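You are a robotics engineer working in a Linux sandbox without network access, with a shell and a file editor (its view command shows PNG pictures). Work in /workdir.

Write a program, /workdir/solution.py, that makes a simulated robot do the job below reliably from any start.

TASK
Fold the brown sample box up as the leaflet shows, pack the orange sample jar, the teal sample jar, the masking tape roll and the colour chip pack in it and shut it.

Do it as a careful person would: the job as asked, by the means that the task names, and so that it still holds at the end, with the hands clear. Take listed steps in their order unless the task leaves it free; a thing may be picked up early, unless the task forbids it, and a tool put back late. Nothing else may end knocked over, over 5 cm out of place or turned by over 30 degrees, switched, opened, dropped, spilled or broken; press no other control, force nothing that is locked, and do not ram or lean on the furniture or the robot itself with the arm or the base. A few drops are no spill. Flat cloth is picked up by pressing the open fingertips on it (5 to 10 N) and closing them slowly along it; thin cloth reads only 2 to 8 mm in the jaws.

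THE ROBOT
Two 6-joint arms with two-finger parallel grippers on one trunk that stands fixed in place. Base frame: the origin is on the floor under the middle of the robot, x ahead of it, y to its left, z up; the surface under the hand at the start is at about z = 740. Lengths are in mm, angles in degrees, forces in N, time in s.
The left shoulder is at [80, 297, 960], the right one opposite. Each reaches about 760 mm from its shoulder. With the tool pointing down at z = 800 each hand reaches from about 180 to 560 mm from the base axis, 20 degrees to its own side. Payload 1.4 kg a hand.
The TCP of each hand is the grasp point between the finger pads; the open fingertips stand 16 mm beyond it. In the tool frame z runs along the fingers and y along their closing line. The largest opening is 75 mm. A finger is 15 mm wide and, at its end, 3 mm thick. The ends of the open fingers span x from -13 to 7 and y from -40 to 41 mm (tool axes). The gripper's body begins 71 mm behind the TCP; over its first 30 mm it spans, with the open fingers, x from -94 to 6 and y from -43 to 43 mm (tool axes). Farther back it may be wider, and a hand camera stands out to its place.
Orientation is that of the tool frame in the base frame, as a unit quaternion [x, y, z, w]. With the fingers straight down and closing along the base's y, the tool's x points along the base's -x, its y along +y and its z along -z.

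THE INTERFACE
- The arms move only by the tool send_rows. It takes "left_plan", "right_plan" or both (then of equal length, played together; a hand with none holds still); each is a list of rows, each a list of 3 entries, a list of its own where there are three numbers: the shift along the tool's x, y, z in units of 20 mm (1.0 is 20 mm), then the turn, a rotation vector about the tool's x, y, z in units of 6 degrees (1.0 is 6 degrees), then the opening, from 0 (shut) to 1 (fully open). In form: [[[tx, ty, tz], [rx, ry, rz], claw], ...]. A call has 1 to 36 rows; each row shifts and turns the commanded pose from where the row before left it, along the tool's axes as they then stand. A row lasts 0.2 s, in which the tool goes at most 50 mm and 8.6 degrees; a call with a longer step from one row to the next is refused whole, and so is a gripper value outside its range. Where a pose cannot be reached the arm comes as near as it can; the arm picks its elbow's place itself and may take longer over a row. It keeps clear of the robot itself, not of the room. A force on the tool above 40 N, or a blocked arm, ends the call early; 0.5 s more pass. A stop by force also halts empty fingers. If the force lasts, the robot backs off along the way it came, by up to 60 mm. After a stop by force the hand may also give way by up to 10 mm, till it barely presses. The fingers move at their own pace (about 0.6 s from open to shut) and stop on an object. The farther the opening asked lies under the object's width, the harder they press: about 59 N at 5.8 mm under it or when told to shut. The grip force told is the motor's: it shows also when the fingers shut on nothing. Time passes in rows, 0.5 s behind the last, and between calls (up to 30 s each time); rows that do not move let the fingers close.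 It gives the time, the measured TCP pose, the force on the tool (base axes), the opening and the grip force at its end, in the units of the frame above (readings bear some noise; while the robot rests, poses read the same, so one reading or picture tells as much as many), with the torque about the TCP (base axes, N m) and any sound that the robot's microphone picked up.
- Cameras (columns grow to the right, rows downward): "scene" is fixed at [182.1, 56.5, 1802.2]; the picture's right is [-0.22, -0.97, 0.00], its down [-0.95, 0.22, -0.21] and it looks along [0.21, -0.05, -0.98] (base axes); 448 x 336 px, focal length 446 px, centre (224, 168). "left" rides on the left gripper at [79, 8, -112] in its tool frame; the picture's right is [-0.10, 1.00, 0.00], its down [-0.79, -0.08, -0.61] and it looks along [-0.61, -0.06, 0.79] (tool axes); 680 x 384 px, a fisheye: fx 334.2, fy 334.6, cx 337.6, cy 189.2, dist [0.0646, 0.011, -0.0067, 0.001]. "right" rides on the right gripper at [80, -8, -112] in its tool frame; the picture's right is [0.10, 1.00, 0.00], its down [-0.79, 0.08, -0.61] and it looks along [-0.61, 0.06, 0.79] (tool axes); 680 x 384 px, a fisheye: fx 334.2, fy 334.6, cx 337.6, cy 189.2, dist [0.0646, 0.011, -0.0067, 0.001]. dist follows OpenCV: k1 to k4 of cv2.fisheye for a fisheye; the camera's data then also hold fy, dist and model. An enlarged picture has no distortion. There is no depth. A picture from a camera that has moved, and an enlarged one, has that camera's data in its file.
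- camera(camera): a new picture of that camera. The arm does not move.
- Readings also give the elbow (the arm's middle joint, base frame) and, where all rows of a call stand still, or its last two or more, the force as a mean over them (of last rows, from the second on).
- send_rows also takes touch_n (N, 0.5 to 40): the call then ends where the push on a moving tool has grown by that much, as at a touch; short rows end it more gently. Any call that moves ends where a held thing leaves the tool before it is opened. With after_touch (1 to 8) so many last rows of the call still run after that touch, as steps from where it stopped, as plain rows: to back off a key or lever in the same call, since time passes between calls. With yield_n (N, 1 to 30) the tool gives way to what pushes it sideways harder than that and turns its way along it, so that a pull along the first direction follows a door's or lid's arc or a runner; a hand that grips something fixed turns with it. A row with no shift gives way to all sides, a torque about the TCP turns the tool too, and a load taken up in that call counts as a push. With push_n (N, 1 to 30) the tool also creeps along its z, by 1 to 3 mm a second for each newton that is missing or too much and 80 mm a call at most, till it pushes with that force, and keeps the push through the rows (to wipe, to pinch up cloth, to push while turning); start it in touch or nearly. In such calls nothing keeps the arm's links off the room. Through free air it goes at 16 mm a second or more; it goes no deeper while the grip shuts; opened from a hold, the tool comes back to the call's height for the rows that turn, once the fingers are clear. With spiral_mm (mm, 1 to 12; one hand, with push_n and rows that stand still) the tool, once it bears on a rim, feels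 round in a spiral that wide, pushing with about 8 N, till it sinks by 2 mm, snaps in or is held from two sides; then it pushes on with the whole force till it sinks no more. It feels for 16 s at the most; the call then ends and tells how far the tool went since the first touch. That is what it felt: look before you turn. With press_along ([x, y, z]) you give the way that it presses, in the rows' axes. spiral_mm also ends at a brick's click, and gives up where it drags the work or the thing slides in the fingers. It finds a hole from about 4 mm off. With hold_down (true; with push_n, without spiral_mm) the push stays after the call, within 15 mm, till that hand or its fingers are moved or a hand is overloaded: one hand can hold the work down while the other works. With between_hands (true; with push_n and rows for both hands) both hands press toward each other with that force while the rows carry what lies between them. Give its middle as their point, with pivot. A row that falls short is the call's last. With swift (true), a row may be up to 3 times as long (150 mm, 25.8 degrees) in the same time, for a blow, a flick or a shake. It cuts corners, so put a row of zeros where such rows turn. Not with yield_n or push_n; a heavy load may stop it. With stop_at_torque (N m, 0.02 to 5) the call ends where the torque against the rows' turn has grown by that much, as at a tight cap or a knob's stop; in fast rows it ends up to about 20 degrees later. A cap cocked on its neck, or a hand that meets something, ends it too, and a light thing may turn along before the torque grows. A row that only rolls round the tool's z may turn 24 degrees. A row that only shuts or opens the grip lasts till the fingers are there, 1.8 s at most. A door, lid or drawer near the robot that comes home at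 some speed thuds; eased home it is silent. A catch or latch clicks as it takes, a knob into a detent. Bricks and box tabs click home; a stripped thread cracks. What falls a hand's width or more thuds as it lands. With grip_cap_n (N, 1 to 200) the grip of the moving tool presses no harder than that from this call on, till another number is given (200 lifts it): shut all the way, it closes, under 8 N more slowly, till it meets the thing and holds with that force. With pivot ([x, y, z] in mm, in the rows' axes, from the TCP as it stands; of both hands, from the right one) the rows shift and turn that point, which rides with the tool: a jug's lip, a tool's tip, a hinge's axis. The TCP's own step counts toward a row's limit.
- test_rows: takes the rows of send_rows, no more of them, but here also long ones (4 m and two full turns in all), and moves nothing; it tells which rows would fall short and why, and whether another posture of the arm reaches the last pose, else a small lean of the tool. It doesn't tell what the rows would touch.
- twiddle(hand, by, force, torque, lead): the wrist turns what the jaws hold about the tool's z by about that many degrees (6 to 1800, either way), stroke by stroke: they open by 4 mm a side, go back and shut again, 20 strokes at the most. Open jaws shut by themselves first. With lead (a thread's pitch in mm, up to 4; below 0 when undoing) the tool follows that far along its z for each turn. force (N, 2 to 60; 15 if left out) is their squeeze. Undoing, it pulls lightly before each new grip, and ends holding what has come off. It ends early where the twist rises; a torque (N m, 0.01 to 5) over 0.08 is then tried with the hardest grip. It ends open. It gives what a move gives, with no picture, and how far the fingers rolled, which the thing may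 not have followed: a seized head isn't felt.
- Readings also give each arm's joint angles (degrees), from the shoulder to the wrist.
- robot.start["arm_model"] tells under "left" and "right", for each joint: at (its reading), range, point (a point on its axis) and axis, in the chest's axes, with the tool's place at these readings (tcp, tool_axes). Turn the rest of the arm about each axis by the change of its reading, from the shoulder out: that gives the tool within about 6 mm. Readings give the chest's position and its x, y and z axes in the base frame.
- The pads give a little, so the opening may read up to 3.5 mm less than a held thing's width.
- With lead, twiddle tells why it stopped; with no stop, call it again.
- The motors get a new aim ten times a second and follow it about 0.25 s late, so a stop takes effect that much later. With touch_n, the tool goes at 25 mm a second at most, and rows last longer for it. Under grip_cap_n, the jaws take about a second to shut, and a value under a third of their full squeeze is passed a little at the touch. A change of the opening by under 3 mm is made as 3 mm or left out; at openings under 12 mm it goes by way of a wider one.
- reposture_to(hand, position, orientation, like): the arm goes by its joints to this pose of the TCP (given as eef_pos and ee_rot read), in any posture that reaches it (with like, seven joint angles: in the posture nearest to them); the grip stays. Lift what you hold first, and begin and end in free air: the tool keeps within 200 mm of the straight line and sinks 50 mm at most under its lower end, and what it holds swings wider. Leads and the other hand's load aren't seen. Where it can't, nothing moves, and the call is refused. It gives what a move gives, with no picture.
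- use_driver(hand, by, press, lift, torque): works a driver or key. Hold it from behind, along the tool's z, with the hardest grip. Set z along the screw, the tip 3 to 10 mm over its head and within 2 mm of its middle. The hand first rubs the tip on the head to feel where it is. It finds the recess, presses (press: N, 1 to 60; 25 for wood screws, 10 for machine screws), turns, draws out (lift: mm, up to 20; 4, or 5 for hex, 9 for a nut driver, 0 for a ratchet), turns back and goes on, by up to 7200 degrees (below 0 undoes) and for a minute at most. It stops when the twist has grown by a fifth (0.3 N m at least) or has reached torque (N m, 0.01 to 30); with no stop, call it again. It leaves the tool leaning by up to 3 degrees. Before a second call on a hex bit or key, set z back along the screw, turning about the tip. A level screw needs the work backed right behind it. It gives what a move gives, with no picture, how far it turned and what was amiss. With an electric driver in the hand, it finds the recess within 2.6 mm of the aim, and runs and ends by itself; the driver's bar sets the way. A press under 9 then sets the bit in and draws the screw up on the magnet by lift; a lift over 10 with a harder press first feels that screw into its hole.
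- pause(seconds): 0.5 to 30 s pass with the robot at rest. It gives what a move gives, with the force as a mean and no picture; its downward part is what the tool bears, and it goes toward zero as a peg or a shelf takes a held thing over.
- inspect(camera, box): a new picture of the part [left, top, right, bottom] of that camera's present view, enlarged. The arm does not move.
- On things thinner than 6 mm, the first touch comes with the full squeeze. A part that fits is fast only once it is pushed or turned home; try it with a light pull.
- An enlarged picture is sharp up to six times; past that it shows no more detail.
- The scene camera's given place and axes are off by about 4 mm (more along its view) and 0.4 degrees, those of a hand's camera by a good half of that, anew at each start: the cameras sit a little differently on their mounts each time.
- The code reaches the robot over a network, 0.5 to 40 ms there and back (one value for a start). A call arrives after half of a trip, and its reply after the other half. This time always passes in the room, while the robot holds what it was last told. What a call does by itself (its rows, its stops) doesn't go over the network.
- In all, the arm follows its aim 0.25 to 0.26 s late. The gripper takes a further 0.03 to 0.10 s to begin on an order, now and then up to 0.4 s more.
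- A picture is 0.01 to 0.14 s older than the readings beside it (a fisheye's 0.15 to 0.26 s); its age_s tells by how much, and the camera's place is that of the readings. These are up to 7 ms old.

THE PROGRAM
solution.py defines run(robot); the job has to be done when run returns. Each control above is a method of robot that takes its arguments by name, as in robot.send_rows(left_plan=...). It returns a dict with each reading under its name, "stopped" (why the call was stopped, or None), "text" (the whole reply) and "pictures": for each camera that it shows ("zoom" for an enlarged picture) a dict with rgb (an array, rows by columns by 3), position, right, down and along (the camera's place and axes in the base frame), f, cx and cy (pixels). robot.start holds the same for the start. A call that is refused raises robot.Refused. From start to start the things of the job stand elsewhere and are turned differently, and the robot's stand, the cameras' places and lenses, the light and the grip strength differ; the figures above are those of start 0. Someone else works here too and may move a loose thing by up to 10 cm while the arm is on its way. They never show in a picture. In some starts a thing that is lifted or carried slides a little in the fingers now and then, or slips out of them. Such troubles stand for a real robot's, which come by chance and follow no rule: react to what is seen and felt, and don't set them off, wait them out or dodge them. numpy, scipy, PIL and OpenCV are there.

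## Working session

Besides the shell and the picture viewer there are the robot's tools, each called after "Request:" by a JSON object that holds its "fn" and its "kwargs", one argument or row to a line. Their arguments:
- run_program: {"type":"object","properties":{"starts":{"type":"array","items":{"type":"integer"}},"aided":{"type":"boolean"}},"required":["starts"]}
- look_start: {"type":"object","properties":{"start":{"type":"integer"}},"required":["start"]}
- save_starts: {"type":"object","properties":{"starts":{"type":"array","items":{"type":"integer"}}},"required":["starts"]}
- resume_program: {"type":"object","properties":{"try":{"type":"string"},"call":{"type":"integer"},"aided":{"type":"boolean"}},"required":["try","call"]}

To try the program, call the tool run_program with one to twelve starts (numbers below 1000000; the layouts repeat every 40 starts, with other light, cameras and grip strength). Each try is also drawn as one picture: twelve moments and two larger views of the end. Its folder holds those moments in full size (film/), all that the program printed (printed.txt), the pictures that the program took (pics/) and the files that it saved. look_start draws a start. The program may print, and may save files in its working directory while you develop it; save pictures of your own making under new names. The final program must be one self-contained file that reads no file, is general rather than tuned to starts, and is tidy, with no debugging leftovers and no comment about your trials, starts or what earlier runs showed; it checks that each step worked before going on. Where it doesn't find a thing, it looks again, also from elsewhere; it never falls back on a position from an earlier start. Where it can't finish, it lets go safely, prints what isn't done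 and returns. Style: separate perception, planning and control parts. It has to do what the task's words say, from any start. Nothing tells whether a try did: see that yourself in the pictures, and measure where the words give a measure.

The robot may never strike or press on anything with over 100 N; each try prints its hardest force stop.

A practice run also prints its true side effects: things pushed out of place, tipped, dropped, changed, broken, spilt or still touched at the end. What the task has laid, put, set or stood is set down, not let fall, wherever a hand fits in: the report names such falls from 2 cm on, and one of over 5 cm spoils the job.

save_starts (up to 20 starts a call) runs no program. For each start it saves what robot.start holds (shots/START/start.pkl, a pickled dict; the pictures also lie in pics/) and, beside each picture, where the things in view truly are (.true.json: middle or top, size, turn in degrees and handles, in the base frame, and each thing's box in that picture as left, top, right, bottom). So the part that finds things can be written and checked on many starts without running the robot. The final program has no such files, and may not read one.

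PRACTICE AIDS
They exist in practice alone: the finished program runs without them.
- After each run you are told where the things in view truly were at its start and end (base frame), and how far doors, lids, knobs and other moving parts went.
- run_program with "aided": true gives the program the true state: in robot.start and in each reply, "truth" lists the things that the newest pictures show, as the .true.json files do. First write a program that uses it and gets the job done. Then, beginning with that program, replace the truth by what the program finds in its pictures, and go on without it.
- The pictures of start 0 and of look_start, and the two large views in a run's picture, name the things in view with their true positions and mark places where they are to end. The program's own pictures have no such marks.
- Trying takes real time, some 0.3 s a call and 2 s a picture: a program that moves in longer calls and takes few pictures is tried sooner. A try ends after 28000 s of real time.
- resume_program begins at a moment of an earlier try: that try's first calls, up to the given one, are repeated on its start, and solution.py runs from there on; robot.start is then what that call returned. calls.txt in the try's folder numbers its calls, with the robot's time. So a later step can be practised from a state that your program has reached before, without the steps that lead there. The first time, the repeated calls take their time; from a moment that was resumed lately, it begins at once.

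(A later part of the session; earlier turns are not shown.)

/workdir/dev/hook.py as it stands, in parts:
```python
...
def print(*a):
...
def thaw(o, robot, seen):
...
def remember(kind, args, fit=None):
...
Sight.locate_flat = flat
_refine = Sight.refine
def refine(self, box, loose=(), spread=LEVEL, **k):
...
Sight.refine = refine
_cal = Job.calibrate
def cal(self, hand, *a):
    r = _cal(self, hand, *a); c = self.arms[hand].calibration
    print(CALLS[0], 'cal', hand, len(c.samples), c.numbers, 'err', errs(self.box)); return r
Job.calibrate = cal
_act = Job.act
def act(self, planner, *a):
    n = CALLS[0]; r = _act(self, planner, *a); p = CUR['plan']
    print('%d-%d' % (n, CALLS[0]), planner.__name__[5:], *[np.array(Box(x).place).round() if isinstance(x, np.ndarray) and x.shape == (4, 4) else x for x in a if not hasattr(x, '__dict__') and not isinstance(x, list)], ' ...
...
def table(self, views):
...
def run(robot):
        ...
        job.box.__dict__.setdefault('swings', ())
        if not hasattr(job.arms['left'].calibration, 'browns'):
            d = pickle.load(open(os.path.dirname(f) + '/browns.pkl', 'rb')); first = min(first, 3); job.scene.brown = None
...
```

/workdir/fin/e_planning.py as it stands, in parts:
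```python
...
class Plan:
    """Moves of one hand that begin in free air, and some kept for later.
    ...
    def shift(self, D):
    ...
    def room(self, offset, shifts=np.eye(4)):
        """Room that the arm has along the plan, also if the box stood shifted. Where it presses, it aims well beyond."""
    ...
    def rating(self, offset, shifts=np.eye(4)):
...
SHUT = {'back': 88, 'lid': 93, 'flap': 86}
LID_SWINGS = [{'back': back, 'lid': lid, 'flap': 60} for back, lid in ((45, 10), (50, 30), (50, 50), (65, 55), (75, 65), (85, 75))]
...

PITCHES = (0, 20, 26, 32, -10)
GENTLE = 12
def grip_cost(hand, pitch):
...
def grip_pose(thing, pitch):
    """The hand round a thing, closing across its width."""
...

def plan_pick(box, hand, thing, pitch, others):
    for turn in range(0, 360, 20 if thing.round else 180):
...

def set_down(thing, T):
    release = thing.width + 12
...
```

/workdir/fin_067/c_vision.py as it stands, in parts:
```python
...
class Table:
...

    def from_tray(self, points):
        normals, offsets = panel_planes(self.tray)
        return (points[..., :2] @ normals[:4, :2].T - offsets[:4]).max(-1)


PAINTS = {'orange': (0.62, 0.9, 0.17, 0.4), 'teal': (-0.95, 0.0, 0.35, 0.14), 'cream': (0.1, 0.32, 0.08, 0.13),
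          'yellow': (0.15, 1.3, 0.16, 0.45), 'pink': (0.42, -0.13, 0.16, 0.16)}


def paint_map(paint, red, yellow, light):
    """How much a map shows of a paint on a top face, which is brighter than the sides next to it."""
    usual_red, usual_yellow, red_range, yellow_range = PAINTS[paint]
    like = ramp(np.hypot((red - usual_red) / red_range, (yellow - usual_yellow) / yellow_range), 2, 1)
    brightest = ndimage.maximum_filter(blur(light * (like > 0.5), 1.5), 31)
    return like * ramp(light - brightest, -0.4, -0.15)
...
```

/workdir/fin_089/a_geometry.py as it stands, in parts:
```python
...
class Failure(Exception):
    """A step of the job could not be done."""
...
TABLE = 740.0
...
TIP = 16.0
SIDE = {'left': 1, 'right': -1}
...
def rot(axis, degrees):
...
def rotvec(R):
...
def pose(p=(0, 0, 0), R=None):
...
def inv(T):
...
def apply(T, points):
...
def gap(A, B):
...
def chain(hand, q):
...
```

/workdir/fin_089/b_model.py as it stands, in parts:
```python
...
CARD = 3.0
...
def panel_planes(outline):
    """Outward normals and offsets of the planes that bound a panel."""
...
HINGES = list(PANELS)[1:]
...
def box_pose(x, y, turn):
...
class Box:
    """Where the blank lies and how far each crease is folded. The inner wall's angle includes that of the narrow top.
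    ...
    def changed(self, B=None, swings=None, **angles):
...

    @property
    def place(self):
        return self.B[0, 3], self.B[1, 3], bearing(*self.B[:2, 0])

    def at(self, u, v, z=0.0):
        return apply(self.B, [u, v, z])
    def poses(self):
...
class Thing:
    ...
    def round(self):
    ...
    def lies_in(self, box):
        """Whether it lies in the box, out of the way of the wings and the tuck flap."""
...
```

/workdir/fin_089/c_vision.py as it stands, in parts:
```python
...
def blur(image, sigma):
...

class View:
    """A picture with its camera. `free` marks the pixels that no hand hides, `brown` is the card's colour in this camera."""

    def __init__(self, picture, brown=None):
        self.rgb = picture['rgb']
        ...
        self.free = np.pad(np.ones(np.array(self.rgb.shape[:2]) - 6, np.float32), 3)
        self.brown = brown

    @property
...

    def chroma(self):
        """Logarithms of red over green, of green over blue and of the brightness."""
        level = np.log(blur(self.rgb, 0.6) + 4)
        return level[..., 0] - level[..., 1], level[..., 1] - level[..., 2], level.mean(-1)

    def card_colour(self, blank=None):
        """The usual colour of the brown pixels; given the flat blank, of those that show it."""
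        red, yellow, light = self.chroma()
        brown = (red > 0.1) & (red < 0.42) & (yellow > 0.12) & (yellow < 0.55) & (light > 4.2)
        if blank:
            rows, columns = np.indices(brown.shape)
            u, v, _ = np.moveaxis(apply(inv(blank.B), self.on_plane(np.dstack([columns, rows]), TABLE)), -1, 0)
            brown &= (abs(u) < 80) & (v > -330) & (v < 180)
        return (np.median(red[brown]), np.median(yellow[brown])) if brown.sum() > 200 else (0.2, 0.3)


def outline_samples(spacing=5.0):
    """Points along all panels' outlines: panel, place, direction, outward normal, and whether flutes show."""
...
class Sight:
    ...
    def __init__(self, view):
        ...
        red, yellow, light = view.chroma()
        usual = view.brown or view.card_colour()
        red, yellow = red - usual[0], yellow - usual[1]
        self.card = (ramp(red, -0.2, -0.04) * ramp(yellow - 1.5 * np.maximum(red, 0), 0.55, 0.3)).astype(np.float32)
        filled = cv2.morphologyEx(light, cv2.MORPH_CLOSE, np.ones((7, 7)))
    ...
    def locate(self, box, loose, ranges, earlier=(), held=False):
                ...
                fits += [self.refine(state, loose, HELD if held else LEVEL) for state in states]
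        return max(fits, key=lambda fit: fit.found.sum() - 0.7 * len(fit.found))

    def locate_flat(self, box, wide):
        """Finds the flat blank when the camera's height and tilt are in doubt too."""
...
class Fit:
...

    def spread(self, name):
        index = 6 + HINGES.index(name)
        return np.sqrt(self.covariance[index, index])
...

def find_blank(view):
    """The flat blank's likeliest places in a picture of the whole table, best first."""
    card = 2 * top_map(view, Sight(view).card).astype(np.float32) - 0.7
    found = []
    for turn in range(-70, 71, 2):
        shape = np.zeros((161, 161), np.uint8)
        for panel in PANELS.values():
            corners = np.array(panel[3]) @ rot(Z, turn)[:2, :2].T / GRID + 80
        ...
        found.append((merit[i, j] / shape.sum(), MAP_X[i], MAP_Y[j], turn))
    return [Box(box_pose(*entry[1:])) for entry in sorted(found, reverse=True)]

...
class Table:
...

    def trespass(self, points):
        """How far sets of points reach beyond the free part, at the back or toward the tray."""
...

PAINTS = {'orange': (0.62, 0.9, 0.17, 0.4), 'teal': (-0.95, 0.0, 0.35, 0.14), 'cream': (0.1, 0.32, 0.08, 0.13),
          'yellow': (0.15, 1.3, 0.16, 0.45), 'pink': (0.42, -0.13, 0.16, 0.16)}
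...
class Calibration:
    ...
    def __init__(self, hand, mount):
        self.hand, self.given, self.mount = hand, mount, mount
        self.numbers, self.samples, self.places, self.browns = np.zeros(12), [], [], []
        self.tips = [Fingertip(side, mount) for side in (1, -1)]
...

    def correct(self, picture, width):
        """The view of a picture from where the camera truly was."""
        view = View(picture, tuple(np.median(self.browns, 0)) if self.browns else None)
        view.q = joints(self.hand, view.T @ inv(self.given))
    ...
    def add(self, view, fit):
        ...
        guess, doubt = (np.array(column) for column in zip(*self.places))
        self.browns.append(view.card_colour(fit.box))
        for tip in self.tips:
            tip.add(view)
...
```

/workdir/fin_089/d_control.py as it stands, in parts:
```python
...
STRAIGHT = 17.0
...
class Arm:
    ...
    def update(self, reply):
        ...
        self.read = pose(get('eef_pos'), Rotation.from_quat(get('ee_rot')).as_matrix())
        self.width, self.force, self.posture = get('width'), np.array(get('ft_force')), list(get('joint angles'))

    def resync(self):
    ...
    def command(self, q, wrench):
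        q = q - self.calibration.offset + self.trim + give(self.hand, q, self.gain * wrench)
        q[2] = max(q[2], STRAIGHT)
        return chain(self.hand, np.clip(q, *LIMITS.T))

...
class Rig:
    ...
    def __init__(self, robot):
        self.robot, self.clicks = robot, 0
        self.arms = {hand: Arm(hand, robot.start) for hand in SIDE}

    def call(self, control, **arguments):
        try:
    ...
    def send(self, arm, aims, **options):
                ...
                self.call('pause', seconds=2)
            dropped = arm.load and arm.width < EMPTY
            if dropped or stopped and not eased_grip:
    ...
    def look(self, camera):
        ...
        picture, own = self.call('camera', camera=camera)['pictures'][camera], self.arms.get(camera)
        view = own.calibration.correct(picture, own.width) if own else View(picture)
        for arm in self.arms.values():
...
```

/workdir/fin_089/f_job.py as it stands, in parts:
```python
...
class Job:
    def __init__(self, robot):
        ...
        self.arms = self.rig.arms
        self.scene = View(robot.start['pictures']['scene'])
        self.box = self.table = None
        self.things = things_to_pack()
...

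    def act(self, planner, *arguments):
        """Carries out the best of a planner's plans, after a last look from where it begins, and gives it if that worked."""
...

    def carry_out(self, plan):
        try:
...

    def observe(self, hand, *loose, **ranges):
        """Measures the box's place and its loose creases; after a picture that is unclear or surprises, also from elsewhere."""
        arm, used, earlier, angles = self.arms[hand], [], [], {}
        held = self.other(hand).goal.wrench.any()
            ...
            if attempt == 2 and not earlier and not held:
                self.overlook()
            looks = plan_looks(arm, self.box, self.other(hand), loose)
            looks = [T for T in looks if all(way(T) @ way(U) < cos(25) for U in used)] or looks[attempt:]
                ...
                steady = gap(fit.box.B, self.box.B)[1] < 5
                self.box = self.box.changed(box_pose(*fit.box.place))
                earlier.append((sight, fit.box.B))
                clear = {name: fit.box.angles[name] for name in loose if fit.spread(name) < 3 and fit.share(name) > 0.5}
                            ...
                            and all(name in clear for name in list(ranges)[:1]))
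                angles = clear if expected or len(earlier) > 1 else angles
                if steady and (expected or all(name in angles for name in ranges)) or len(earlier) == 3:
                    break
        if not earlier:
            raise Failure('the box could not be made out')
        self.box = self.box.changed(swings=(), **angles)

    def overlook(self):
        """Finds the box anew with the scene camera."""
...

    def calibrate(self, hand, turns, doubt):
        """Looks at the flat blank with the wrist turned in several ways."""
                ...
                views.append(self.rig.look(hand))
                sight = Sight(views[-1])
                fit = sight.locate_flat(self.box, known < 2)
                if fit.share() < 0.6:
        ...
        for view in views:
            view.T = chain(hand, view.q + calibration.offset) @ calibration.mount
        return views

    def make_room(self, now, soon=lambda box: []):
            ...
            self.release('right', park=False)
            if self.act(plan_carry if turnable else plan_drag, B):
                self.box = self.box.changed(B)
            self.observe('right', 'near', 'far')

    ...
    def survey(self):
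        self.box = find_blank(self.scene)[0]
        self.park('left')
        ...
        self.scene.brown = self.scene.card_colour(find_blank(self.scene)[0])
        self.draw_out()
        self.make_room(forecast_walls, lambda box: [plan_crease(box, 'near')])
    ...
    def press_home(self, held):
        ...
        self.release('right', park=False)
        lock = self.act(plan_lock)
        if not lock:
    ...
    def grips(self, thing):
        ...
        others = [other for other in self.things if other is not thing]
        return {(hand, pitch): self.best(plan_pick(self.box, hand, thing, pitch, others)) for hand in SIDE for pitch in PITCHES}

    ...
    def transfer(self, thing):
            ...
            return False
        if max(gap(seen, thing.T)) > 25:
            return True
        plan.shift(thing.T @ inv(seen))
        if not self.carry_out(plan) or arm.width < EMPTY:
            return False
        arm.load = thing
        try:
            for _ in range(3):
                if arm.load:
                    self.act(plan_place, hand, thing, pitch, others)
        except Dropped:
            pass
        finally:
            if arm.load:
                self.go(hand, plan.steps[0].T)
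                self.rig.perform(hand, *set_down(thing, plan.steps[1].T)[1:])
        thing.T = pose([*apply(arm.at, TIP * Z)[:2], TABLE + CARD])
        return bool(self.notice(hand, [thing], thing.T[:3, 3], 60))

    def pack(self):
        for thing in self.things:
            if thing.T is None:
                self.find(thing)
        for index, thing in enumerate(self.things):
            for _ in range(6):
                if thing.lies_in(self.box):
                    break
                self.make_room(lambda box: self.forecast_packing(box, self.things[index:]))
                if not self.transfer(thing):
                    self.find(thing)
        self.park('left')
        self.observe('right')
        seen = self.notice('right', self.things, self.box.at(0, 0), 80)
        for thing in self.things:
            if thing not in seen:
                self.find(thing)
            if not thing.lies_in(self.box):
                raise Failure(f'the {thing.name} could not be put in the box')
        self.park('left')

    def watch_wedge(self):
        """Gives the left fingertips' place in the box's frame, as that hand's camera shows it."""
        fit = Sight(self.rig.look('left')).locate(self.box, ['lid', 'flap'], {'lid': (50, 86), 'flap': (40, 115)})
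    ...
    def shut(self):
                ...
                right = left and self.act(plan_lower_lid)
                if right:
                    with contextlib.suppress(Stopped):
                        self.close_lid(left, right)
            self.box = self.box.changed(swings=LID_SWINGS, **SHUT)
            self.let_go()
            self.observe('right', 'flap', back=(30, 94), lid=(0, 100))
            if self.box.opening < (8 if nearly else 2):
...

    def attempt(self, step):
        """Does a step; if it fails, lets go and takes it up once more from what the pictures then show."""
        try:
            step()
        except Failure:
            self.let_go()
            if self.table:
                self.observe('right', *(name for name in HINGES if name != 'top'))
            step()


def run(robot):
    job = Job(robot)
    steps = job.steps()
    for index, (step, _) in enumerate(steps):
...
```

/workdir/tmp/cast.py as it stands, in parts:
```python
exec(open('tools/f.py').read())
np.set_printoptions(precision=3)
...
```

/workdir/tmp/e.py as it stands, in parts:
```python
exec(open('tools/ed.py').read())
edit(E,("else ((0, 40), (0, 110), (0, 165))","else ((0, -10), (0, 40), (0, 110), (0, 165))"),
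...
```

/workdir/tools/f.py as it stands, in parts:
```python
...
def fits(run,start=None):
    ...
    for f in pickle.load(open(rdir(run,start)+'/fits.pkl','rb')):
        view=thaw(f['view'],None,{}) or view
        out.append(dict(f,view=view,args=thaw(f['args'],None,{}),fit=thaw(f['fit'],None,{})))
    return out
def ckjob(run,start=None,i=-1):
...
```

```bash
cd /workdir; cat > tmp/ed90.py <<'E'
exec(open('tools/ed.py').read())
edit(C,
('''class View:
    """A picture with its camera. `free` marks the pixels that no hand hides, `brown` is the card's colour in this camera."""

    def __init__(self, picture, brown=None):''','''BROWN = np.array([0.187, 0.292])


class View:
    """A picture with its camera. `free` marks the pixels that no hand hides, `cast` is the camera's colour cast."""

    def __init__(self, picture, cast=(0, 0)):'''),
('''        self.brown = brown
''','''        self.cast = cast
'''),
(between(C,'    def chroma(self):','def outline_samples'),'''    def chroma(self):
        """Logarithms of red over green and of green over blue, both without the cast, and of the brightness."""
        red, green, blue = np.moveaxis(np.log(blur(self.rgb, 0.6) + 4), -1, 0)
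        return red - green - self.cast[0], green - blue - self.cast[1], (red + green + blue) / 3

    def balance(self, blank):
        """Takes the colour cast from the pixels that show the flat blank."""
        red, yellow, light = self.chroma()
        rows, columns = np.indices(red.shape)
        u, v, _ = np.moveaxis(apply(inv(blank.B), self.on_plane(np.dstack([columns, rows]), TABLE)), -1, 0)
        card = (abs(u) < 80) & (v > -330) & (v < 180) & (self.free > 0)
        card &= (abs(red - BROWN[0]) < 0.2) & (abs(yellow - BROWN[1]) < 0.17) & (light > 4.2)
        if card.sum() > 200:
            self.cast = np.median([red[card], yellow[card]], 1) - BROWN + self.cast


'''),
('''        usual = view.brown or view.card_colour()
        red, yellow = red - usual[0], yellow - usual[1]
''','''        red, yellow = red - BROWN[0], yellow - BROWN[1]
'''),
('''        return max(fits, key=lambda fit: fit.found.sum() - 0.7 * len(fit.found))
''','''        return max(fits, key=Fit.merit)

    def align(self, box):
        """Finds the box where another look, which may have been the other hand's, has just shown it."""
        fits = [self.refine(box, spread=MEASURED, radii=(12, 8, 5, 3, 2))]
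        if fits[0].share() < 0.8:
            fits.append(self.refine(self.seek_place(fits[0].box, 20, 2, 4), spread=MEASURED))
        return max(fits, key=Fit.merit)
'''),
('''    def spread(self, name):
''','''    def merit(self):
        return self.found.sum() - 0.7 * len(self.found)

    def spread(self, name):
'''),
('''def find_blank(view):
    """The flat blank's likeliest places in a picture of the whole table, best first."""''','''def find_blank(view):
    """The flat blank in a picture of the whole table, which is balanced by it."""
    view.balance(match_blank(view))
    return match_blank(view)


def match_blank(view):'''),
('''    return [Box(box_pose(*entry[1:])) for entry in sorted(found, reverse=True)]''','''    return Box(box_pose(*max(found)[1:]))'''),
(between(C,'    def trespass(self, points):','PAINTS ='),'''    def from_tray(self, points):
        normals, offsets = panel_planes(self.tray)
        return (points[..., :2] @ normals[:4, :2].T - offsets[:4]).max(-1)

    def trespass(self, points):
        """How far sets of points reach beyond the free part, at the back or toward the tray."""
        return np.maximum(points[..., 0] - self.edge - 380, 28 - self.from_tray(points)).max(-1)

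    def clearance(self, points):
        """About how far the nearest of some points is from what lies to the left of the tray."""
        return np.maximum(self.tray[:, 1].max() + 12 - points[:, 1], points[:, 2] - TABLE - 68).min()


'''),
('self.numbers, self.samples, self.places, self.browns = ','self.numbers, self.samples, self.places, self.casts = '),
('''    def correct(self, picture, width):''','''    @property
    def cast(self):
        return np.median(self.casts or [(0, 0)], 0)

    def correct(self, picture, width):'''),
('View(picture, tuple(np.median(self.browns, 0)) if self.browns else None)','View(picture, self.cast)'),
('''        self.browns.append(view.card_colour(fit.box))
''','''        view.balance(fit.box)
        self.casts.append(view.cast)
'''))
edit(D,
('''        self.width, self.force, self.posture = get('width'), np.array(get('ft_force')), list(get('joint angles'))
''','''        self.width, self.grip = get('width'), get('finger_force')
        self.force, self.posture = np.array(get('ft_force')), list(get('joint angles'))
'''),
('''        q[2] = max(q[2], STRAIGHT)
''','''        q[1:4] += max(STRAIGHT - q[2], 0) * np.array([-0.5, 1, -0.5])
'''),
('dropped = arm.load and arm.width < EMPTY','dropped = arm.load and (arm.width < EMPTY or arm.grip < 2)'),
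('''        self.arms = {hand: Arm(hand, robot.start) for hand in SIDE}
''','''        self.arms = {hand: Arm(hand, robot.start) for hand in SIDE}
        self.scene = View(robot.start['pictures']['scene'])
'''),
('if own else View(picture)','if own else View(picture, self.scene.cast)'))
edit(E,
('PITCHES = (0, 20, 26, 32, -10)','PITCHES = (0, 20, 26, 32, 38, -10)'),
(between(E,'def plan_pick(','def set_down'),'''def plan_pick(box, table, hand, thing, pitch, others):
    """Grips a thing, with the fingertips well away from the tray's rim. The later move lifts it."""
    wide = thing.width + 22
    for turn in range(0, 360, 20 if thing.round else 180):
        T = grip_pose(thing.placed(thing.T @ pose(R=rot(Z, turn))), pitch)
        from_rim = abs(table.from_tray(apply(T, [[0, wide / 2, TIP], [0, -wide / 2, TIP]])) + 8).min()
        yield Plan(hand, box, [Move(Step(pose(60 * Z) @ T, wide)), Move(T, stride=15, settle=1.5, jaws=0, grip=GENTLE)],
                   ['base'], grip_cost(hand, pitch) + max(14 - from_rim, 0) / 3, things=[table, *others],
                   later=[Move(pose(60 * Z) @ T, stride=15)])


'''))
edit(F,
('''        self.scene = View(robot.start['pictures']['scene'])
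''',''),
(between(F,'    def act(self','    def carry_out'),'''    def act(self, planner, *arguments, shares=(0.55, 0.47, 0.4)):
        """Carries out the best of a planner's plans, after a last look from where it begins, and gives it if that worked.

        `shares` are those of the box's marks that have to show in that look, try by try.
        """
        for least in shares:
            plan = self.best(planner(self.box, *arguments))
            hand, arm = plan.hand, self.arms[plan.hand]
            if plan.room(arm.calibration.offset) < -2:
                raise Failure(f'the {hand} arm cannot reach the box where it lies')
            if self.go(hand, plan.steps[0].T, plan.steps[0].jaws):
                fit = Sight(self.rig.look(hand)).align(self.box)
                if len(fit.found) < 20:
                    return self.carry_out(plan)
                if fit.share() > least:
                    plan.shift(fit.box.B @ inv(self.box.B))
                    return self.carry_out(plan)
            if least == shares[-1] or not self.observe(hand):
                break
        return None

'''),
('''    def observe(self, hand, *loose, **ranges):
        """Measures the box's place and its loose creases; after a picture that is unclear or surprises, also from elsewhere."""
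''','''    def relocate(self, box):
        """Notes a new place of the box on the table, and so of the things that lie in it."""
        B = box_pose(*box.place)
        for thing in self.things:
            if thing.T is not None and thing.lies_in(self.box):
                thing.T = B @ inv(self.box.B) @ thing.T
        self.box = self.box.changed(B)

    def observe(self, hand, *loose, **ranges):
        """Measures the box's place and its loose creases; after a picture that is unclear or surprises, also from elsewhere.

        Only while the other hand holds the box may it stay unseen; then this gives false.
        """
'''),
('''                self.box = self.box.changed(box_pose(*fit.box.place))
''','''                self.relocate(fit.box)
'''),
('''                angles = clear if expected or len(earlier) > 1 else angles
''','''                angles.update({name: clear[name] for name in clear if expected or len(earlier) > 1 or name not in ranges})
'''),
('''        if not earlier:
            raise Failure('the box could not be made out')
        self.box = self.box.changed(swings=(), **angles)
''','''        if not earlier and not held:
            raise Failure('the box could not be made out')
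        self.box = self.box.changed(swings=(), **angles)
        return bool(earlier)
'''),
(between(F,'    def overlook(self):','    def calibrate'),'''    def overview(self):
        """The scene camera's picture with both hands out of the way."""
        for hand in SIDE:
            self.park(hand)
        return self.rig.look('scene')

    def overlook(self):
        """Finds the box anew with the scene camera."""
        sight = Sight(self.overview())
        self.relocate(sight.seek_place(sight.seek_place(self.box, 200, 50, 4), 15, 5, 1.5))

'''),
('''                sight = Sight(views[-1])
''','''                if not known:
                    views[-1].balance(self.box)
                sight = Sight(views[-1])
'''),
('''            view.T = chain(hand, view.q + calibration.offset) @ calibration.mount
''','''            view.T, view.cast = chain(hand, view.q + calibration.offset) @ calibration.mount, calibration.cast
'''),
('''            if self.act(plan_carry if turnable else plan_drag, B):
                self.box = self.box.changed(B)
''','''            if self.act(plan_carry if turnable else plan_drag, B):
                self.relocate(Box(B))
'''),
('''                        self.box = self.box.changed(B)
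                    self.park('left')''','''                        self.relocate(Box(B))
                    self.park('left')'''),
(between(F,'        self.box = find_blank(self.scene)[0]','        self.draw_out()'),'''        self.box = find_blank(self.rig.scene)
        self.park('left')
        views = self.calibrate('right', ROUGH_TURNS, 12)
        if len(self.arms['right'].calibration.samples) < 3:
            self.box = find_blank(self.overview())
            views += self.calibrate('right', ROUGH_TURNS, 12)
        scene = self.overview()
        scene.balance(self.box)
        self.rig.scene.cast = scene.cast
        self.table = Table(views + [self.rig.scene, scene])
'''),
('lock = self.act(plan_lock)','lock = self.act(plan_lock, shares=(0.5,))'),
('''            self.overlook()
            places = [seek_thing(self.scene, thing,''','''            places = [seek_thing(self.overview(), thing,'''),
('plan_pick(self.box, hand, thing, pitch, others)) for hand in SIDE for pitch in PITCHES}','plan_pick(self.box, self.table, hand, thing, pitch, others))\n                for hand in SIDE for pitch in PITCHES}'),
(between(F,'        if max(gap(seen, thing.T)) > 25:','    def watch_wedge'),'''        plan.shift(thing.T @ inv(seen))
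        if max(gap(seen, thing.T)) > 25 or plan.room(arm.calibration.offset) < -4:
            return True
        if not self.carry_out(plan):
            return False
        if not EMPTY < arm.width < thing.width + 1.5:
            self.withdraw(hand)
            return False
        arm.load = thing
        try:
            self.rig.perform(hand, *plan.later)
            for _ in range(3):
                placed = arm.load and self.act(plan_place, hand, thing, pitch, others)
                if placed:
                    self.relocate(placed.box)
        except (Dropped, Stopped):
            pass
        finally:
            if arm.load:
                self.go(hand, plan.steps[0].T)
                self.rig.perform(hand, *set_down(thing, plan.steps[1].T)[1:])
        thing.T = pose([*apply(arm.at, TIP * Z)[:2], TABLE + CARD])
        return bool(self.notice(hand, [thing], thing.T[:3, 3], 60))

    def pack(self):
        for thing in self.things:
            if thing.T is None:
                self.find(thing)
        for index, thing in enumerate(self.things):
            for _ in range(5):
                if thing.lies_in(self.box):
                    break
                self.make_room(lambda box: self.forecast_packing(box, self.things[index:]))
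                if not self.transfer(thing):
                    self.find(thing)
        self.park('left')
        self.observe('right')
        self.notice('right', self.things, self.box.at(0, 0), 80)
        for thing in self.things:
            if not thing.lies_in(self.box):
                raise Failure(f'the {thing.name} could not be put in the box')

'''),
('''                if right:
                    with contextlib.suppress(Stopped):
                        self.close_lid(left, right)
            self.box = self.box.changed(swings=LID_SWINGS, **SHUT)
''','''                if right:
                    with contextlib.suppress(Stopped):
                        self.close_lid(left, right)
                    self.box = self.box.changed(**SHUT)
            self.box = self.box.changed(swings=LID_SWINGS)
'''),
(between(F,'    def attempt(self, step):','def run(robot)'),'''    def attempt(self, step):
        """Does a step; if it fails, lets go and takes it up again from what the pictures then show."""
        for _ in range(2):
            with contextlib.suppress(Failure):
                return step()
            self.let_go()
            if self.table:
                self.observe('right', *(name for name in HINGES if name != 'top'))
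        step()


'''))
edit(H,
('''def act(self, planner, *a):
    n = CALLS[0]; r = _act(self, planner, *a)''','''def act(self, planner, *a, **k):
    n = CALLS[0]; r = _act(self, planner, *a, **k)'''),
(between(H,'_refine = Sight.refine','_cal = Job.calibrate'),'''_align = Sight.align
def align(self, box):
    fit = _align(self, box)
    remember('align', (box,), fit); E = inv(box.B) @ fit.box.B
    CUR['align'] = 'al %.2f/%d %s' % (fit.share(), len(fit.found), np.r_[E[:3, 3], rotvec(E[:3, :3])[2]])
    if fit.share() <= 0.55: print(CALLS[0], CUR['align'])
    return fit
Sight.align = align
'''),
(between(H,"        if not hasattr(job.arms['left'].calibration, 'browns'):","    else:\n        job = Job"),'''        if hasattr(job, 'scene'):
            job.rig.scene = job.__dict__.pop('scene'); job.rig.scene.cast = np.subtract(job.rig.scene.brown, BROWN)
            for a in job.arms.values(): a.calibration.casts = [np.subtract(b, BROWN) for b in a.calibration.browns]; a.view.cast = a.calibration.cast; a.grip = 0
'''),
("c.numbers, 'err'","c.numbers, 'cast', (100 * c.cast).round(), 'err'"))
edit('tools/f.py',("        view=thaw(f['view'],None,{}) or view\n","        view=thaw(f['view'],None,{}) or view\n        if not hasattr(view,'cast'): view.cast=np.subtract(view.brown or BROWN,BROWN)\n"))
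E
python3 tmp/ed90.py && ./m.sh "STOP=None" && grep -n "self.scene\|\.brown" fin/*.py
```

```text
fin/d_control.py:127:        self.scene = View(robot.start['pictures']['scene'])
fin/d_control.py:213:        view = own.calibration.correct(picture, own.width) if own else View(picture, self.scene.cast)
```

```bash
cd /workdir; cat > tmp/t1.py <<'E'
exec(open('tools/f.py').read())
bad=[];E=[]
for n in list(range(40))+list(range(1000,1040)):
    st=pickle.load(open(f'shots/{n}/start.pkl','rb')); b=layout(n%40)['brown sample box']
    v=View(st['pictures']['scene']); box=find_blank(v)
    e=np.array(box.place)-[*b['centre'][:2],b['yaw']%360-180]; E.append(e)
    if abs(e[:2]).max()>18 or abs(e[2])>4: print(n,e,v.cast*100)
print(np.abs(E).max(0),np.std(E,0))
for f in fits('089','start66'):
    if f['kind']=='flat':
        v=f['view']; v.cast=(0,0); v.balance(f['args'][0]); print(f['n'],v.cast*100,'%.2f -> %.2f'%(f['fit'].share(),Sight(v).locate_flat(*f['args']).share()))
E
cat > tmp/t2.py <<'E'
exec(open('tools/f.py').read())
for s in (117,46,49,50,80,97,70,44,48):
    ch=[];th=[]
    for f in fits('089',f'start{s}'):
        if f['kind']=='align' and f['fit'].share()<0.8:
            box=f['args'][0]; new=Sight(f['view']).align(box); E=inv(f['fit'].box.B)@new.box.B
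            if np.linalg.norm(E[:3,3])>1.5: print(s,f['n'],'%.2f->%.2f'%(f['fit'].share(),new.share()),E[:3,3],rotvec(E[:3,:3])[2].round(1),'total',(inv(box.B)@new.box.B)[:3,3])
        if f['kind']=='thing' and f['fit'][0]>0.5 and len(th)<22:
            m,T=seek_thing(f['view'],*f['args']); th.append('%s%.0f>%.0f'%(f['args'][0].name[0],100*f['fit'][0],100*m)+'!'*int(gap(T,f['fit'][1])[0]>3))
    print(s,*th)
E
(python3 tmp/t1.py > tmp/t1.txt 2>&1 &) ; python3 tmp/t2.py; sleep 20; cat tmp/t1.txt
```

```text
117 1020 0.54->0.59 [3.1 1.5 0.2] -0.5 total [ 0.4 -2.8  3.2]
117 1074 0.53->0.60 [-3.9 -1.8 -0.1] 0.7 total [-5.3 -4.3 -0.8]
117 1098 0.50->0.52 [-3.3 -1.8  0.5] 0.5 total [-6.  -5.2 -2.6]
117 1113 0.74->0.74 [ 1.7 -1.2 -0.8] -0.1 total [ -0.8 -14.4  -3.9]
117 1122 0.45->0.49 [-10.6  -4.7  -0.9] 1.8 total [-12.4  -7.3  -1.9]
117 1141 0.70->0.77 [ 1.7 -1.  -0.7] -0.2 total [  0.6 -11.2  -3.7]
117 1165 0.70->0.73 [ 1.4 -1.1 -0.6] -0.0 total [ -2.2 -14.3  -3.2]
117 1174 0.40->0.54 [-14.9  -5.    1.2] 1.0 total [-16.4 -17.8   5. ]
117 1198 0.55->0.59 [-3.1 -3.1  0.6] 0.5 total [-6.2 -5.6 -2.5]
117 1213 0.61->0.73 [-3.2 -0.2  0.5] 0.3 total [ -2.7 -16.2  -4.1]
117 1257 0.77->0.78 [4.2 0.1 0.1] 0.1 total [ 4.4 -0.6 -0.2]
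117 o100>100 t96>96 m57>57 c99>100 o98>98 o99>99 t99>99 t92>92 m100>100 m97>97 c102>102 c104>105 o93>93 t59>59 c62>62 m100>100
46 420 0.32->0.56 [  2.7 -20.4   1. ] -0.0 total [ 10.9 -18.6  -2.5]
46 464 0.68->0.84 [-3.4  2.1  0.9] -1.3 total [-5.2  2.8  3.2]
46 1240 0.64->0.65 [ 0.2 -1.5 -0.3] 0.1 total [ 0.3 -2.6  1.1]
46 o100>100 t99>99 m53>53 c104>100 m51>51 m99>99 m100>99 o98>99 o99>99 t97>97 t86>86 m99>99 m60>60 m100>100 m59>59 m100>100 m59>59 m100>100 m61>61 m100>100 m59>59 m100>100
49 745 0.62->0.85 [-4.8 -3.   3. ] -0.4 total [-13.1  -7.   -0.7]
49 979 0.70->0.78 [ 1.9 -0.1  0.2] -0.2 total [ 6.9 -4.1 -2.1]
49 1121 0.80->0.86 [-2.  -1.  -0.8] 0.3 total [-6.4 -3.3 -1.9]
49 o100>100 t99>99 m54>55 c98>99 m55>55 m98>99 m100>100 o99>99 o96>96 t98>98 t89>89 m100>100 m65>65 m99>99 m68>68 m99>99 m64>64 m99>99 m62>63 m99>99 m65>65 m99>99
50 o100>100 t99>99 m59>59 c102>98 o96>96 o99>100 t66>66 t99>99 m99>100 m99>100 c106>104 c81>75 c71>64 c73>65 c72>64 c70>64 c72>65 o67>67 t73>74 m100>100 c70>63 c71>63!
80 o100>100 t100>100 m73>73 c102>100 o99>99 o99>99 t100>100 t67>81 m99>100 m99>99 c104>101 c107>106 o84>84 t81>81 c84>82 m100>100
97 o100>100 t100>100 m70>70 c101>101 o99>99 o97>97 t98>98 t86>86 m100>100 m93>93 c102>101 c104>104 o81>81 t65>65 c96>97 m100>100
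70 o90>90 t100>100 m98>98 c99>96 o99>99 o99>99 t100>100 t99>99 m99>99 m99>100 c105>104 c94>93 o99>99 t63>63 m84>84 c104>104
44 o100>100 t99>100 m67>68 c99>102 o100>100 o98>98 t99>99 t88>88 m99>100 m99>99 c93>100 c98>103 o86>86 t52>52 c70>70 t100>99 m100>100
48 o100>99 t93>93 m61>61 c103>101 o96>96 o100>100 o100>100 t98>98 t88>88 m100>100 m89>89 c106>101 c106>104 o76>76 t82>82 c89>88 m100>100
[18. 14.  2.] [7.2 6.1 0.8]
3 [-13.4  -4.4] 0.91 -> 0.96
6 [-13.5  -4.7] 0.09 -> 0.98
6 [-13.5  -4.7] 0.08 -> 0.98
9 [-13.5  -4.7] 0.13 -> 0.93
9 [-13.5  -4.7] 0.13 -> 0.93
12 [-13.6  -4.9] 0.07 -> 0.99
12 [-13.6  -4.9] 0.07 -> 0.99
15 [-13.3  -4.4] 0.12 -> 0.95
15 [-13.3  -4.4] 0.12 -> 0.95
21 [-13.5  -4.5] 0.08 -> 0.97
21 [-13.5  -4.5] 0.08 -> 0.97
24 [-13.5  -4.7] 0.12 -> 0.96
24 [-13.5  -4.7] 0.13 -> 0.96
27 [-13.4  -4.6] 0.16 -> 0.91
27 [-13.4  -4.6] 0.16 -> 0.91
30 [-13.6  -4.9] 0.04 -> 0.98
30 [-13.6  -4.9] 0.04 -> 0.98
33 [-13.3  -4.3] 0.09 -> 0.95
33 [-13.3  -4.3] 0.09 -> 0.95
39 [-13.3  -4.5] 0.13 -> 0.91
39 [-13.3  -4.5] 0.13 -> 0.91
42 [-13.5  -4.6] 0.21 -> 0.96
42 [-13.5  -4.6] 0.21 -> 0.96
45 [-13.1  -4.2] 0.24 -> 0.99
45 [-13.1  -4.2] 0.24 -> 0.99
48 [-12.9  -4.3] 0.08 -> 0.93
48 [-12.9  -4.3] 0.08 -> 0.93
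51 [-13.5  -4.6] 0.06 -> 0.96
51 [-13.5  -4.6] 0.06 -> 0.96
55 [-13.4  -4.6] 0.23 -> 0.93
55 [-13.4  -4.6] 0.23 -> 0.93
58 [-13.7  -4.6] 0.21 -> 0.99
58 [-13.7  -4.6] 0.21 -> 0.99
62 [0.6 5.4] 0.94 -> 0.94
65 [0.5 5.4] 0.93 -> 0.93
68 [0.6 5.4] 0.97 -> 0.97
71 [0.6 5.4] 0.93 -> 0.93
74 [0.6 5.4] 0.93 -> 0.93
77 [0.1 4.6] 0.94 -> 0.94
```

```bash
cd /workdir; cat > tmp/t3.py <<'E'
exec(open('tools/f.py').read())
ims=[]
for s,ns in ((46,(420,)),(117,(1174,1122))):
    for f in fits('089',f'start{s}'):
        if f['kind']=='align' and f['n'] in ns:
            new=Sight(f['view']).align(f['args'][0]); print(f['n'],np.array(new.box.place)-Box(f['truth'][0]).place,np.array(f['fit'].box.place)-Box(f['truth'][0]).place)
            ims+= [overlay(f['view'],f['fit'].box),overlay(f['view'],new.box)]
grid(ims,2,'tmp/s.png',0.45)
E
python3 tmp/t3.py; W=128 tools/d.sh 089 46 335 | grep -v heldleft | head -32
```

```text
420 [3.2 5.3 1.7] [ 0.6 25.7  1.7]
1122 [-15.3  -1.    2. ] [-4.1  1.8  0.2]
1174 [-20.9 -10.2   0.1] [-5.3 -8.1 -0.9]
table edge 200.0 right -525.0 tray [381.4 219 ] [184.1 216.3] [376.0, 213.0, 747.0]
== CK 335 t 731 next fold_front real 913
340 see 0.97 [375 -154 7] err [1 8 1] 
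341-347 pin room 38 cost 0 al 0.93/204 [4.8 -3.8 -1.2 -0.7] 
347-357 raise_front 76 room 23 cost 0 al 0.80/103 [-1.2 -0.1 -0.2 -1 ] 
364 see 0.98 [383 -160 6] err [9 7 0] front 51/51 inner 23/24 nfe 87/87 ffe 87/86?
364-378 carry [430 -160 0] room 20 cost 0 al 0.86/135 [0.5 -0.1 -0.6 -0.3] 
381 see 0.94 [430 -162 -0] err [8 4 1] near 85/86 far 88/87
385 see 0.93 [425 -158 1] err [3 8 2] 
386-393 pin room 38 cost 0 al 0.89/209 [4 -2 -0.4 -0.7] 
393-410 roll_over room 7 cost 0 al 0.86/115 [-0.5 -0.5 1 -0.9] 
420 al 0.32/133 [8.6 1.9 -3.5 -1.1]
413-420 lock room 13 cost 0 al 0.32/133 [8.6 1.9 -3.5 -1.1] STOPPED
428 see 0.90 [439 -182 1] err [10 8 1] front 49/52 inner 87/84 nfe 87/87 ffe 90/86?
431 see+ 0.89 [437 -183 -0] err [8 7 -0] front 53/52 inner 82/84 nfe 90/87? ffe 90/86?
434 see++ 0.94 [435 -185 0] err [6 5 0] front 47/52 inner 88/84 nfe 90/87? ffe 89/86
434-446 carry [440 -160 0] room 40 cost 0 al 0.80/143 [1.7 0.9 2.2 0 ] 
450 see 0.90 [443 -159 -0] err [9 4 1] near 85/87 far 90/88
454 see 0.92 [437 -154 1] err [3 9 2] 
455-461 pin room 37 cost 0 al 0.91/209 [4.9 -2.7 -0 -0.9] 
461-482 roll_over room 12 cost 0 al 0.68/99 [-1.8 0.6 2.2 -0.9] 
485-494 lock room 13 cost 0 al 0.95/113 [5.6 -2.6 1.3 -1.2] 
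 !! 498 heard: click, click
508 see 0.97 [442 -155 -1] err [9 7 1] 
== CK 509 t 1078 next fold_wings real 1329
509-522 crease far wing (24, 6.5) room 19 cost 0 al 0.97/105 [-1.4 -1.8 0.3 0.2] 
525 see 0.90 [442 -156 -1] err [9 6 1] fw 19/18
525-541 stand far wing 149 room 18 cost 0 al 0.96/107 [-0.9 -2 0.1 0.2] 
544 see 0.95 [452 -167 -1] err [9 4 -0] fw 89/89
== CK 545 t 1154 next fold_wings real 1432
545-558 carry [460 -70 -15] room 20 cost 4 al 0.98/196 [-0.1 3.5 0.3 0.7] 
561 see 0.97 [457 -70 -15] err [7 5 0] near 91/89 far 87/89
```

View /workdir/tmp/s.png

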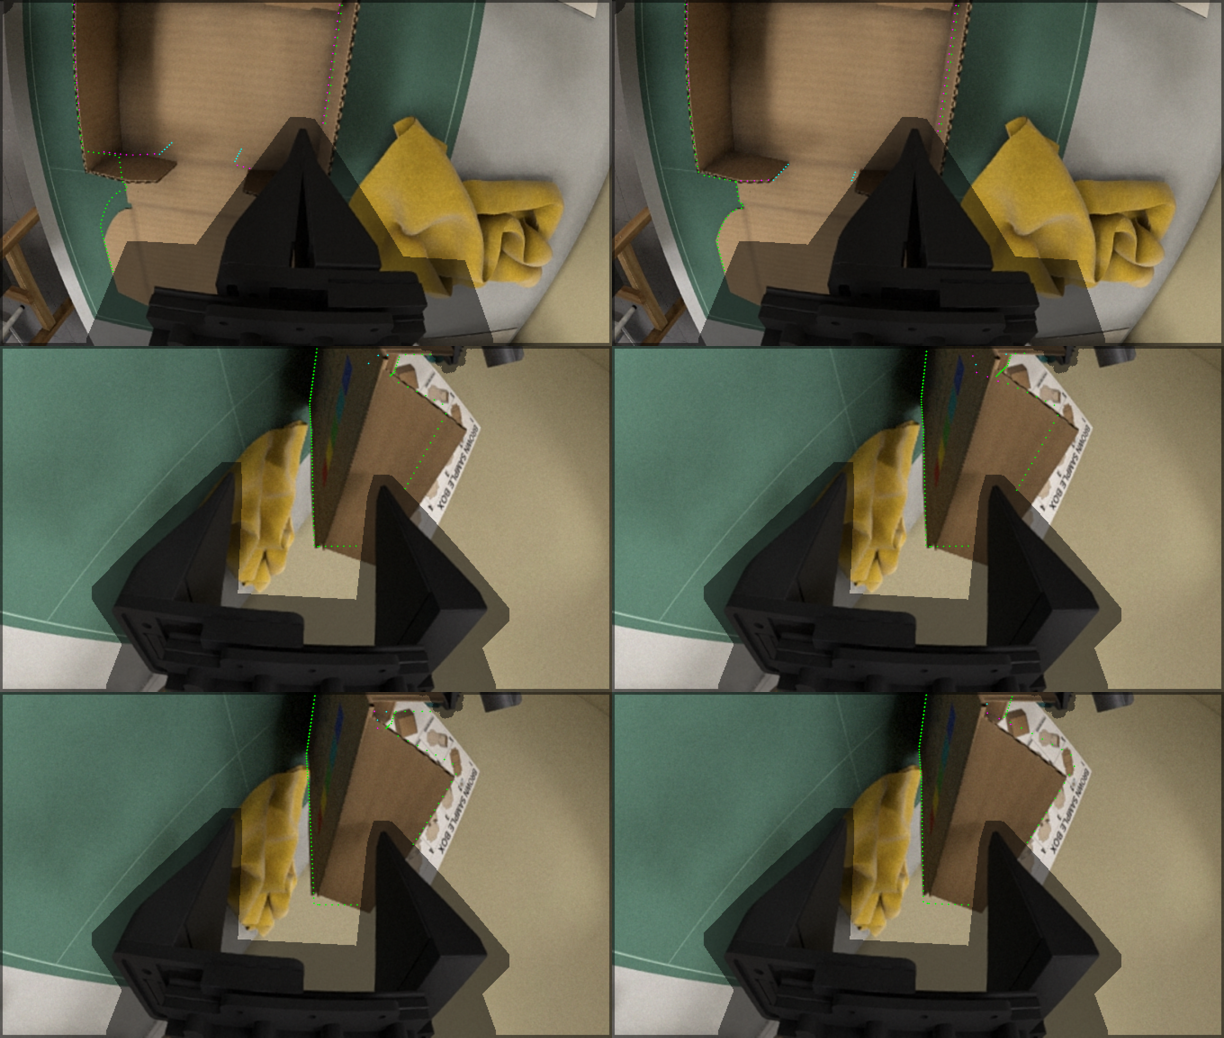

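```bash
cd /workdir; python3 - <<'E'
exec(open('tools/ed.py').read())
edit(C,(between(C,"        fits = [self.refine(box, spread=MEASURED, radii=(12","    def locate_flat"),'''        near = self.refine(box, spread=MEASURED, radii=(12, 8, 5, 3, 2))
        wide = self.refine(self.seek_place(near.box, 20, 2, 4), spread=MEASURED) if near.share() < 0.75 else near
        return wide if wide.share() > near.share() + 0.15 else near

'''),
('''    def merit(self):
        return self.found.sum() - 0.7 * len(self.found)

''',''),
('key=Fit.merit)','key=lambda fit: fit.found.sum() - 0.7 * len(fit.found))'))
E
./m.sh "STOP=None"; cat > tmp/t4.py <<'E'
exec(open('tools/f.py').read())
for s in (46,49,50,80):
    import os
    f=[f for f in glob.glob(rdir('089',f'start{s}')+'/ck_*.pkl') if pickle.load(open(f,'rb'))[3]==7][0]
    job=thaw(pickle.load(open(f,'rb'))[0],None,{})
    seen={}
    for x in fits('089',f'start{s}'):
        if x['kind']=='thing' and x['fit'][0]>0.9: seen.setdefault(x['args'][0].name,x['fit'][1])
    for t in job.things: t.T=seen[t.name]
    t0=time.process_time()
    for t in job.things:
        g=job.grips(t); print(s,t.name[:6],t.T[:2,3].round(),' '.join('%s%d:%.0f'%(h[0],p,job.rating(pl)) for (h,p),pl in g.items()), g[max(g,key=lambda k:job.rating(g[k]))].poses[1][:3,0])
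    print(time.process_time()-t0)
E
python3 tmp/t4.py
```

```text
46 orange [315. 249.] l0:12 l20:11 l26:10 l32:10 l38:9 l-10:11 r0:-149 r20:-121 r26:-43 r32:8 r38:7 r-10:-86 [-0.5 -0.9  0. ]
46 teal s [336. 175.] l0:12 l20:11 l26:10 l32:10 l38:9 l-10:11 r0:-36 r20:9 r26:8 r32:8 r38:7 r-10:3 [-1.  0.  0.]
46 maskin [403. 258.] l0:12 l20:11 l26:10 l32:10 l38:9 l-10:11 r0:-283 r20:-268 r26:-190 r32:-113 r38:-40 r-10:-173 [-0.5 -0.9  0. ]
46 colour [423. 198.] l0:10 l20:7 l26:6 l32:4 l38:4 l-10:9 r0:-197 r20:-186 r26:-126 r32:-66 r38:-2 r-10:-101 [-1.  -0.3  0. ]
1.3642213909999998
49 orange [459. 223.] l0:12 l20:11 l26:10 l32:10 l38:9 l-10:11 r0:-292 r20:-277 r26:-199 r32:-122 r38:-47 r-10:-173 [-0.8 -0.6  0. ]
49 teal s [470. 148.] l0:12 l20:11 l26:10 l32:10 l38:9 l-10:11 r0:-155 r20:-127 r26:-49 r32:8 r38:7 r-10:-98 [-0.8 -0.6  0. ]
49 maskin [552. 242.] l0:11 l20:10 l26:10 l32:9 l38:9 l-10:9 r0:-515 r20:-499 r26:-423 r32:-346 r38:-272 r-10:-388 [0.2 1.  0. ]
49 colour [558. 160.] l0:-105 l20:10 l26:9 l32:9 l38:9 l-10:-117 r0:-369 r20:-356 r26:-288 r32:-222 r38:-158 r-10:-260 [-0.9 -0.2 -0.3]
1.233553567
50 orange [485.  94.] l0:12 l20:11 l26:10 l32:10 l38:9 l-10:11 r0:-93 r20:-45 r26:8 r32:8 r38:7 r-10:-56 [-1.  0.  0.]
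50 teal s [477.  17.] l0:12 l20:11 l26:10 l32:10 l38:9 l-10:11 r0:7 r20:9 r26:8 r32:8 r38:7 r-10:8 [-0.5 -0.9  0. ]
50 maskin [581.  85.] l0:-71 l20:5 l26:10 l32:9 l38:9 l-10:-25 r0:-262 r20:-247 r26:-169 r32:-92 r38:-2 r-10:-152 [-0.4  0.8 -0.4]
50 colour [564.   7.] l0:-122 l20:-69 l26:6 l32:10 l38:9 l-10:-120 r0:-116 r20:-103 r26:-40 r32:8 r38:7 r-10:-87 [-0.8  0.1 -0.5]
1.233166659
80 orange [431. 304.] l0:8 l20:7 l26:6 l32:6 l38:6 l-10:7 r0:-446 r20:-434 r26:-353 r32:-276 r38:-201 r-10:-317 [-0.2  1.   0. ]
80 teal s [431. 228.] l0:10 l20:9 l26:9 l32:9 l38:8 l-10:8 r0:-258 r20:-243 r26:-165 r32:-88 r38:-3 r-10:-155 [-0.9  0.3  0. ]
80 maskin [521. 301.] l0:12 l20:11 l26:10 l32:10 l38:9 l-10:11 r0:-591 r20:-577 r26:-497 r32:-421 r38:-347 r-10:-463 [0.2 1.  0. ]
80 colour [521. 228.] l0:9 l20:8 l26:8 l32:7 l38:7 l-10:-89 r0:-465 r20:-454 r26:-404 r32:-354 r38:-306 r-10:-385 [-1.  0.  0.]
1.3436853109999998
```

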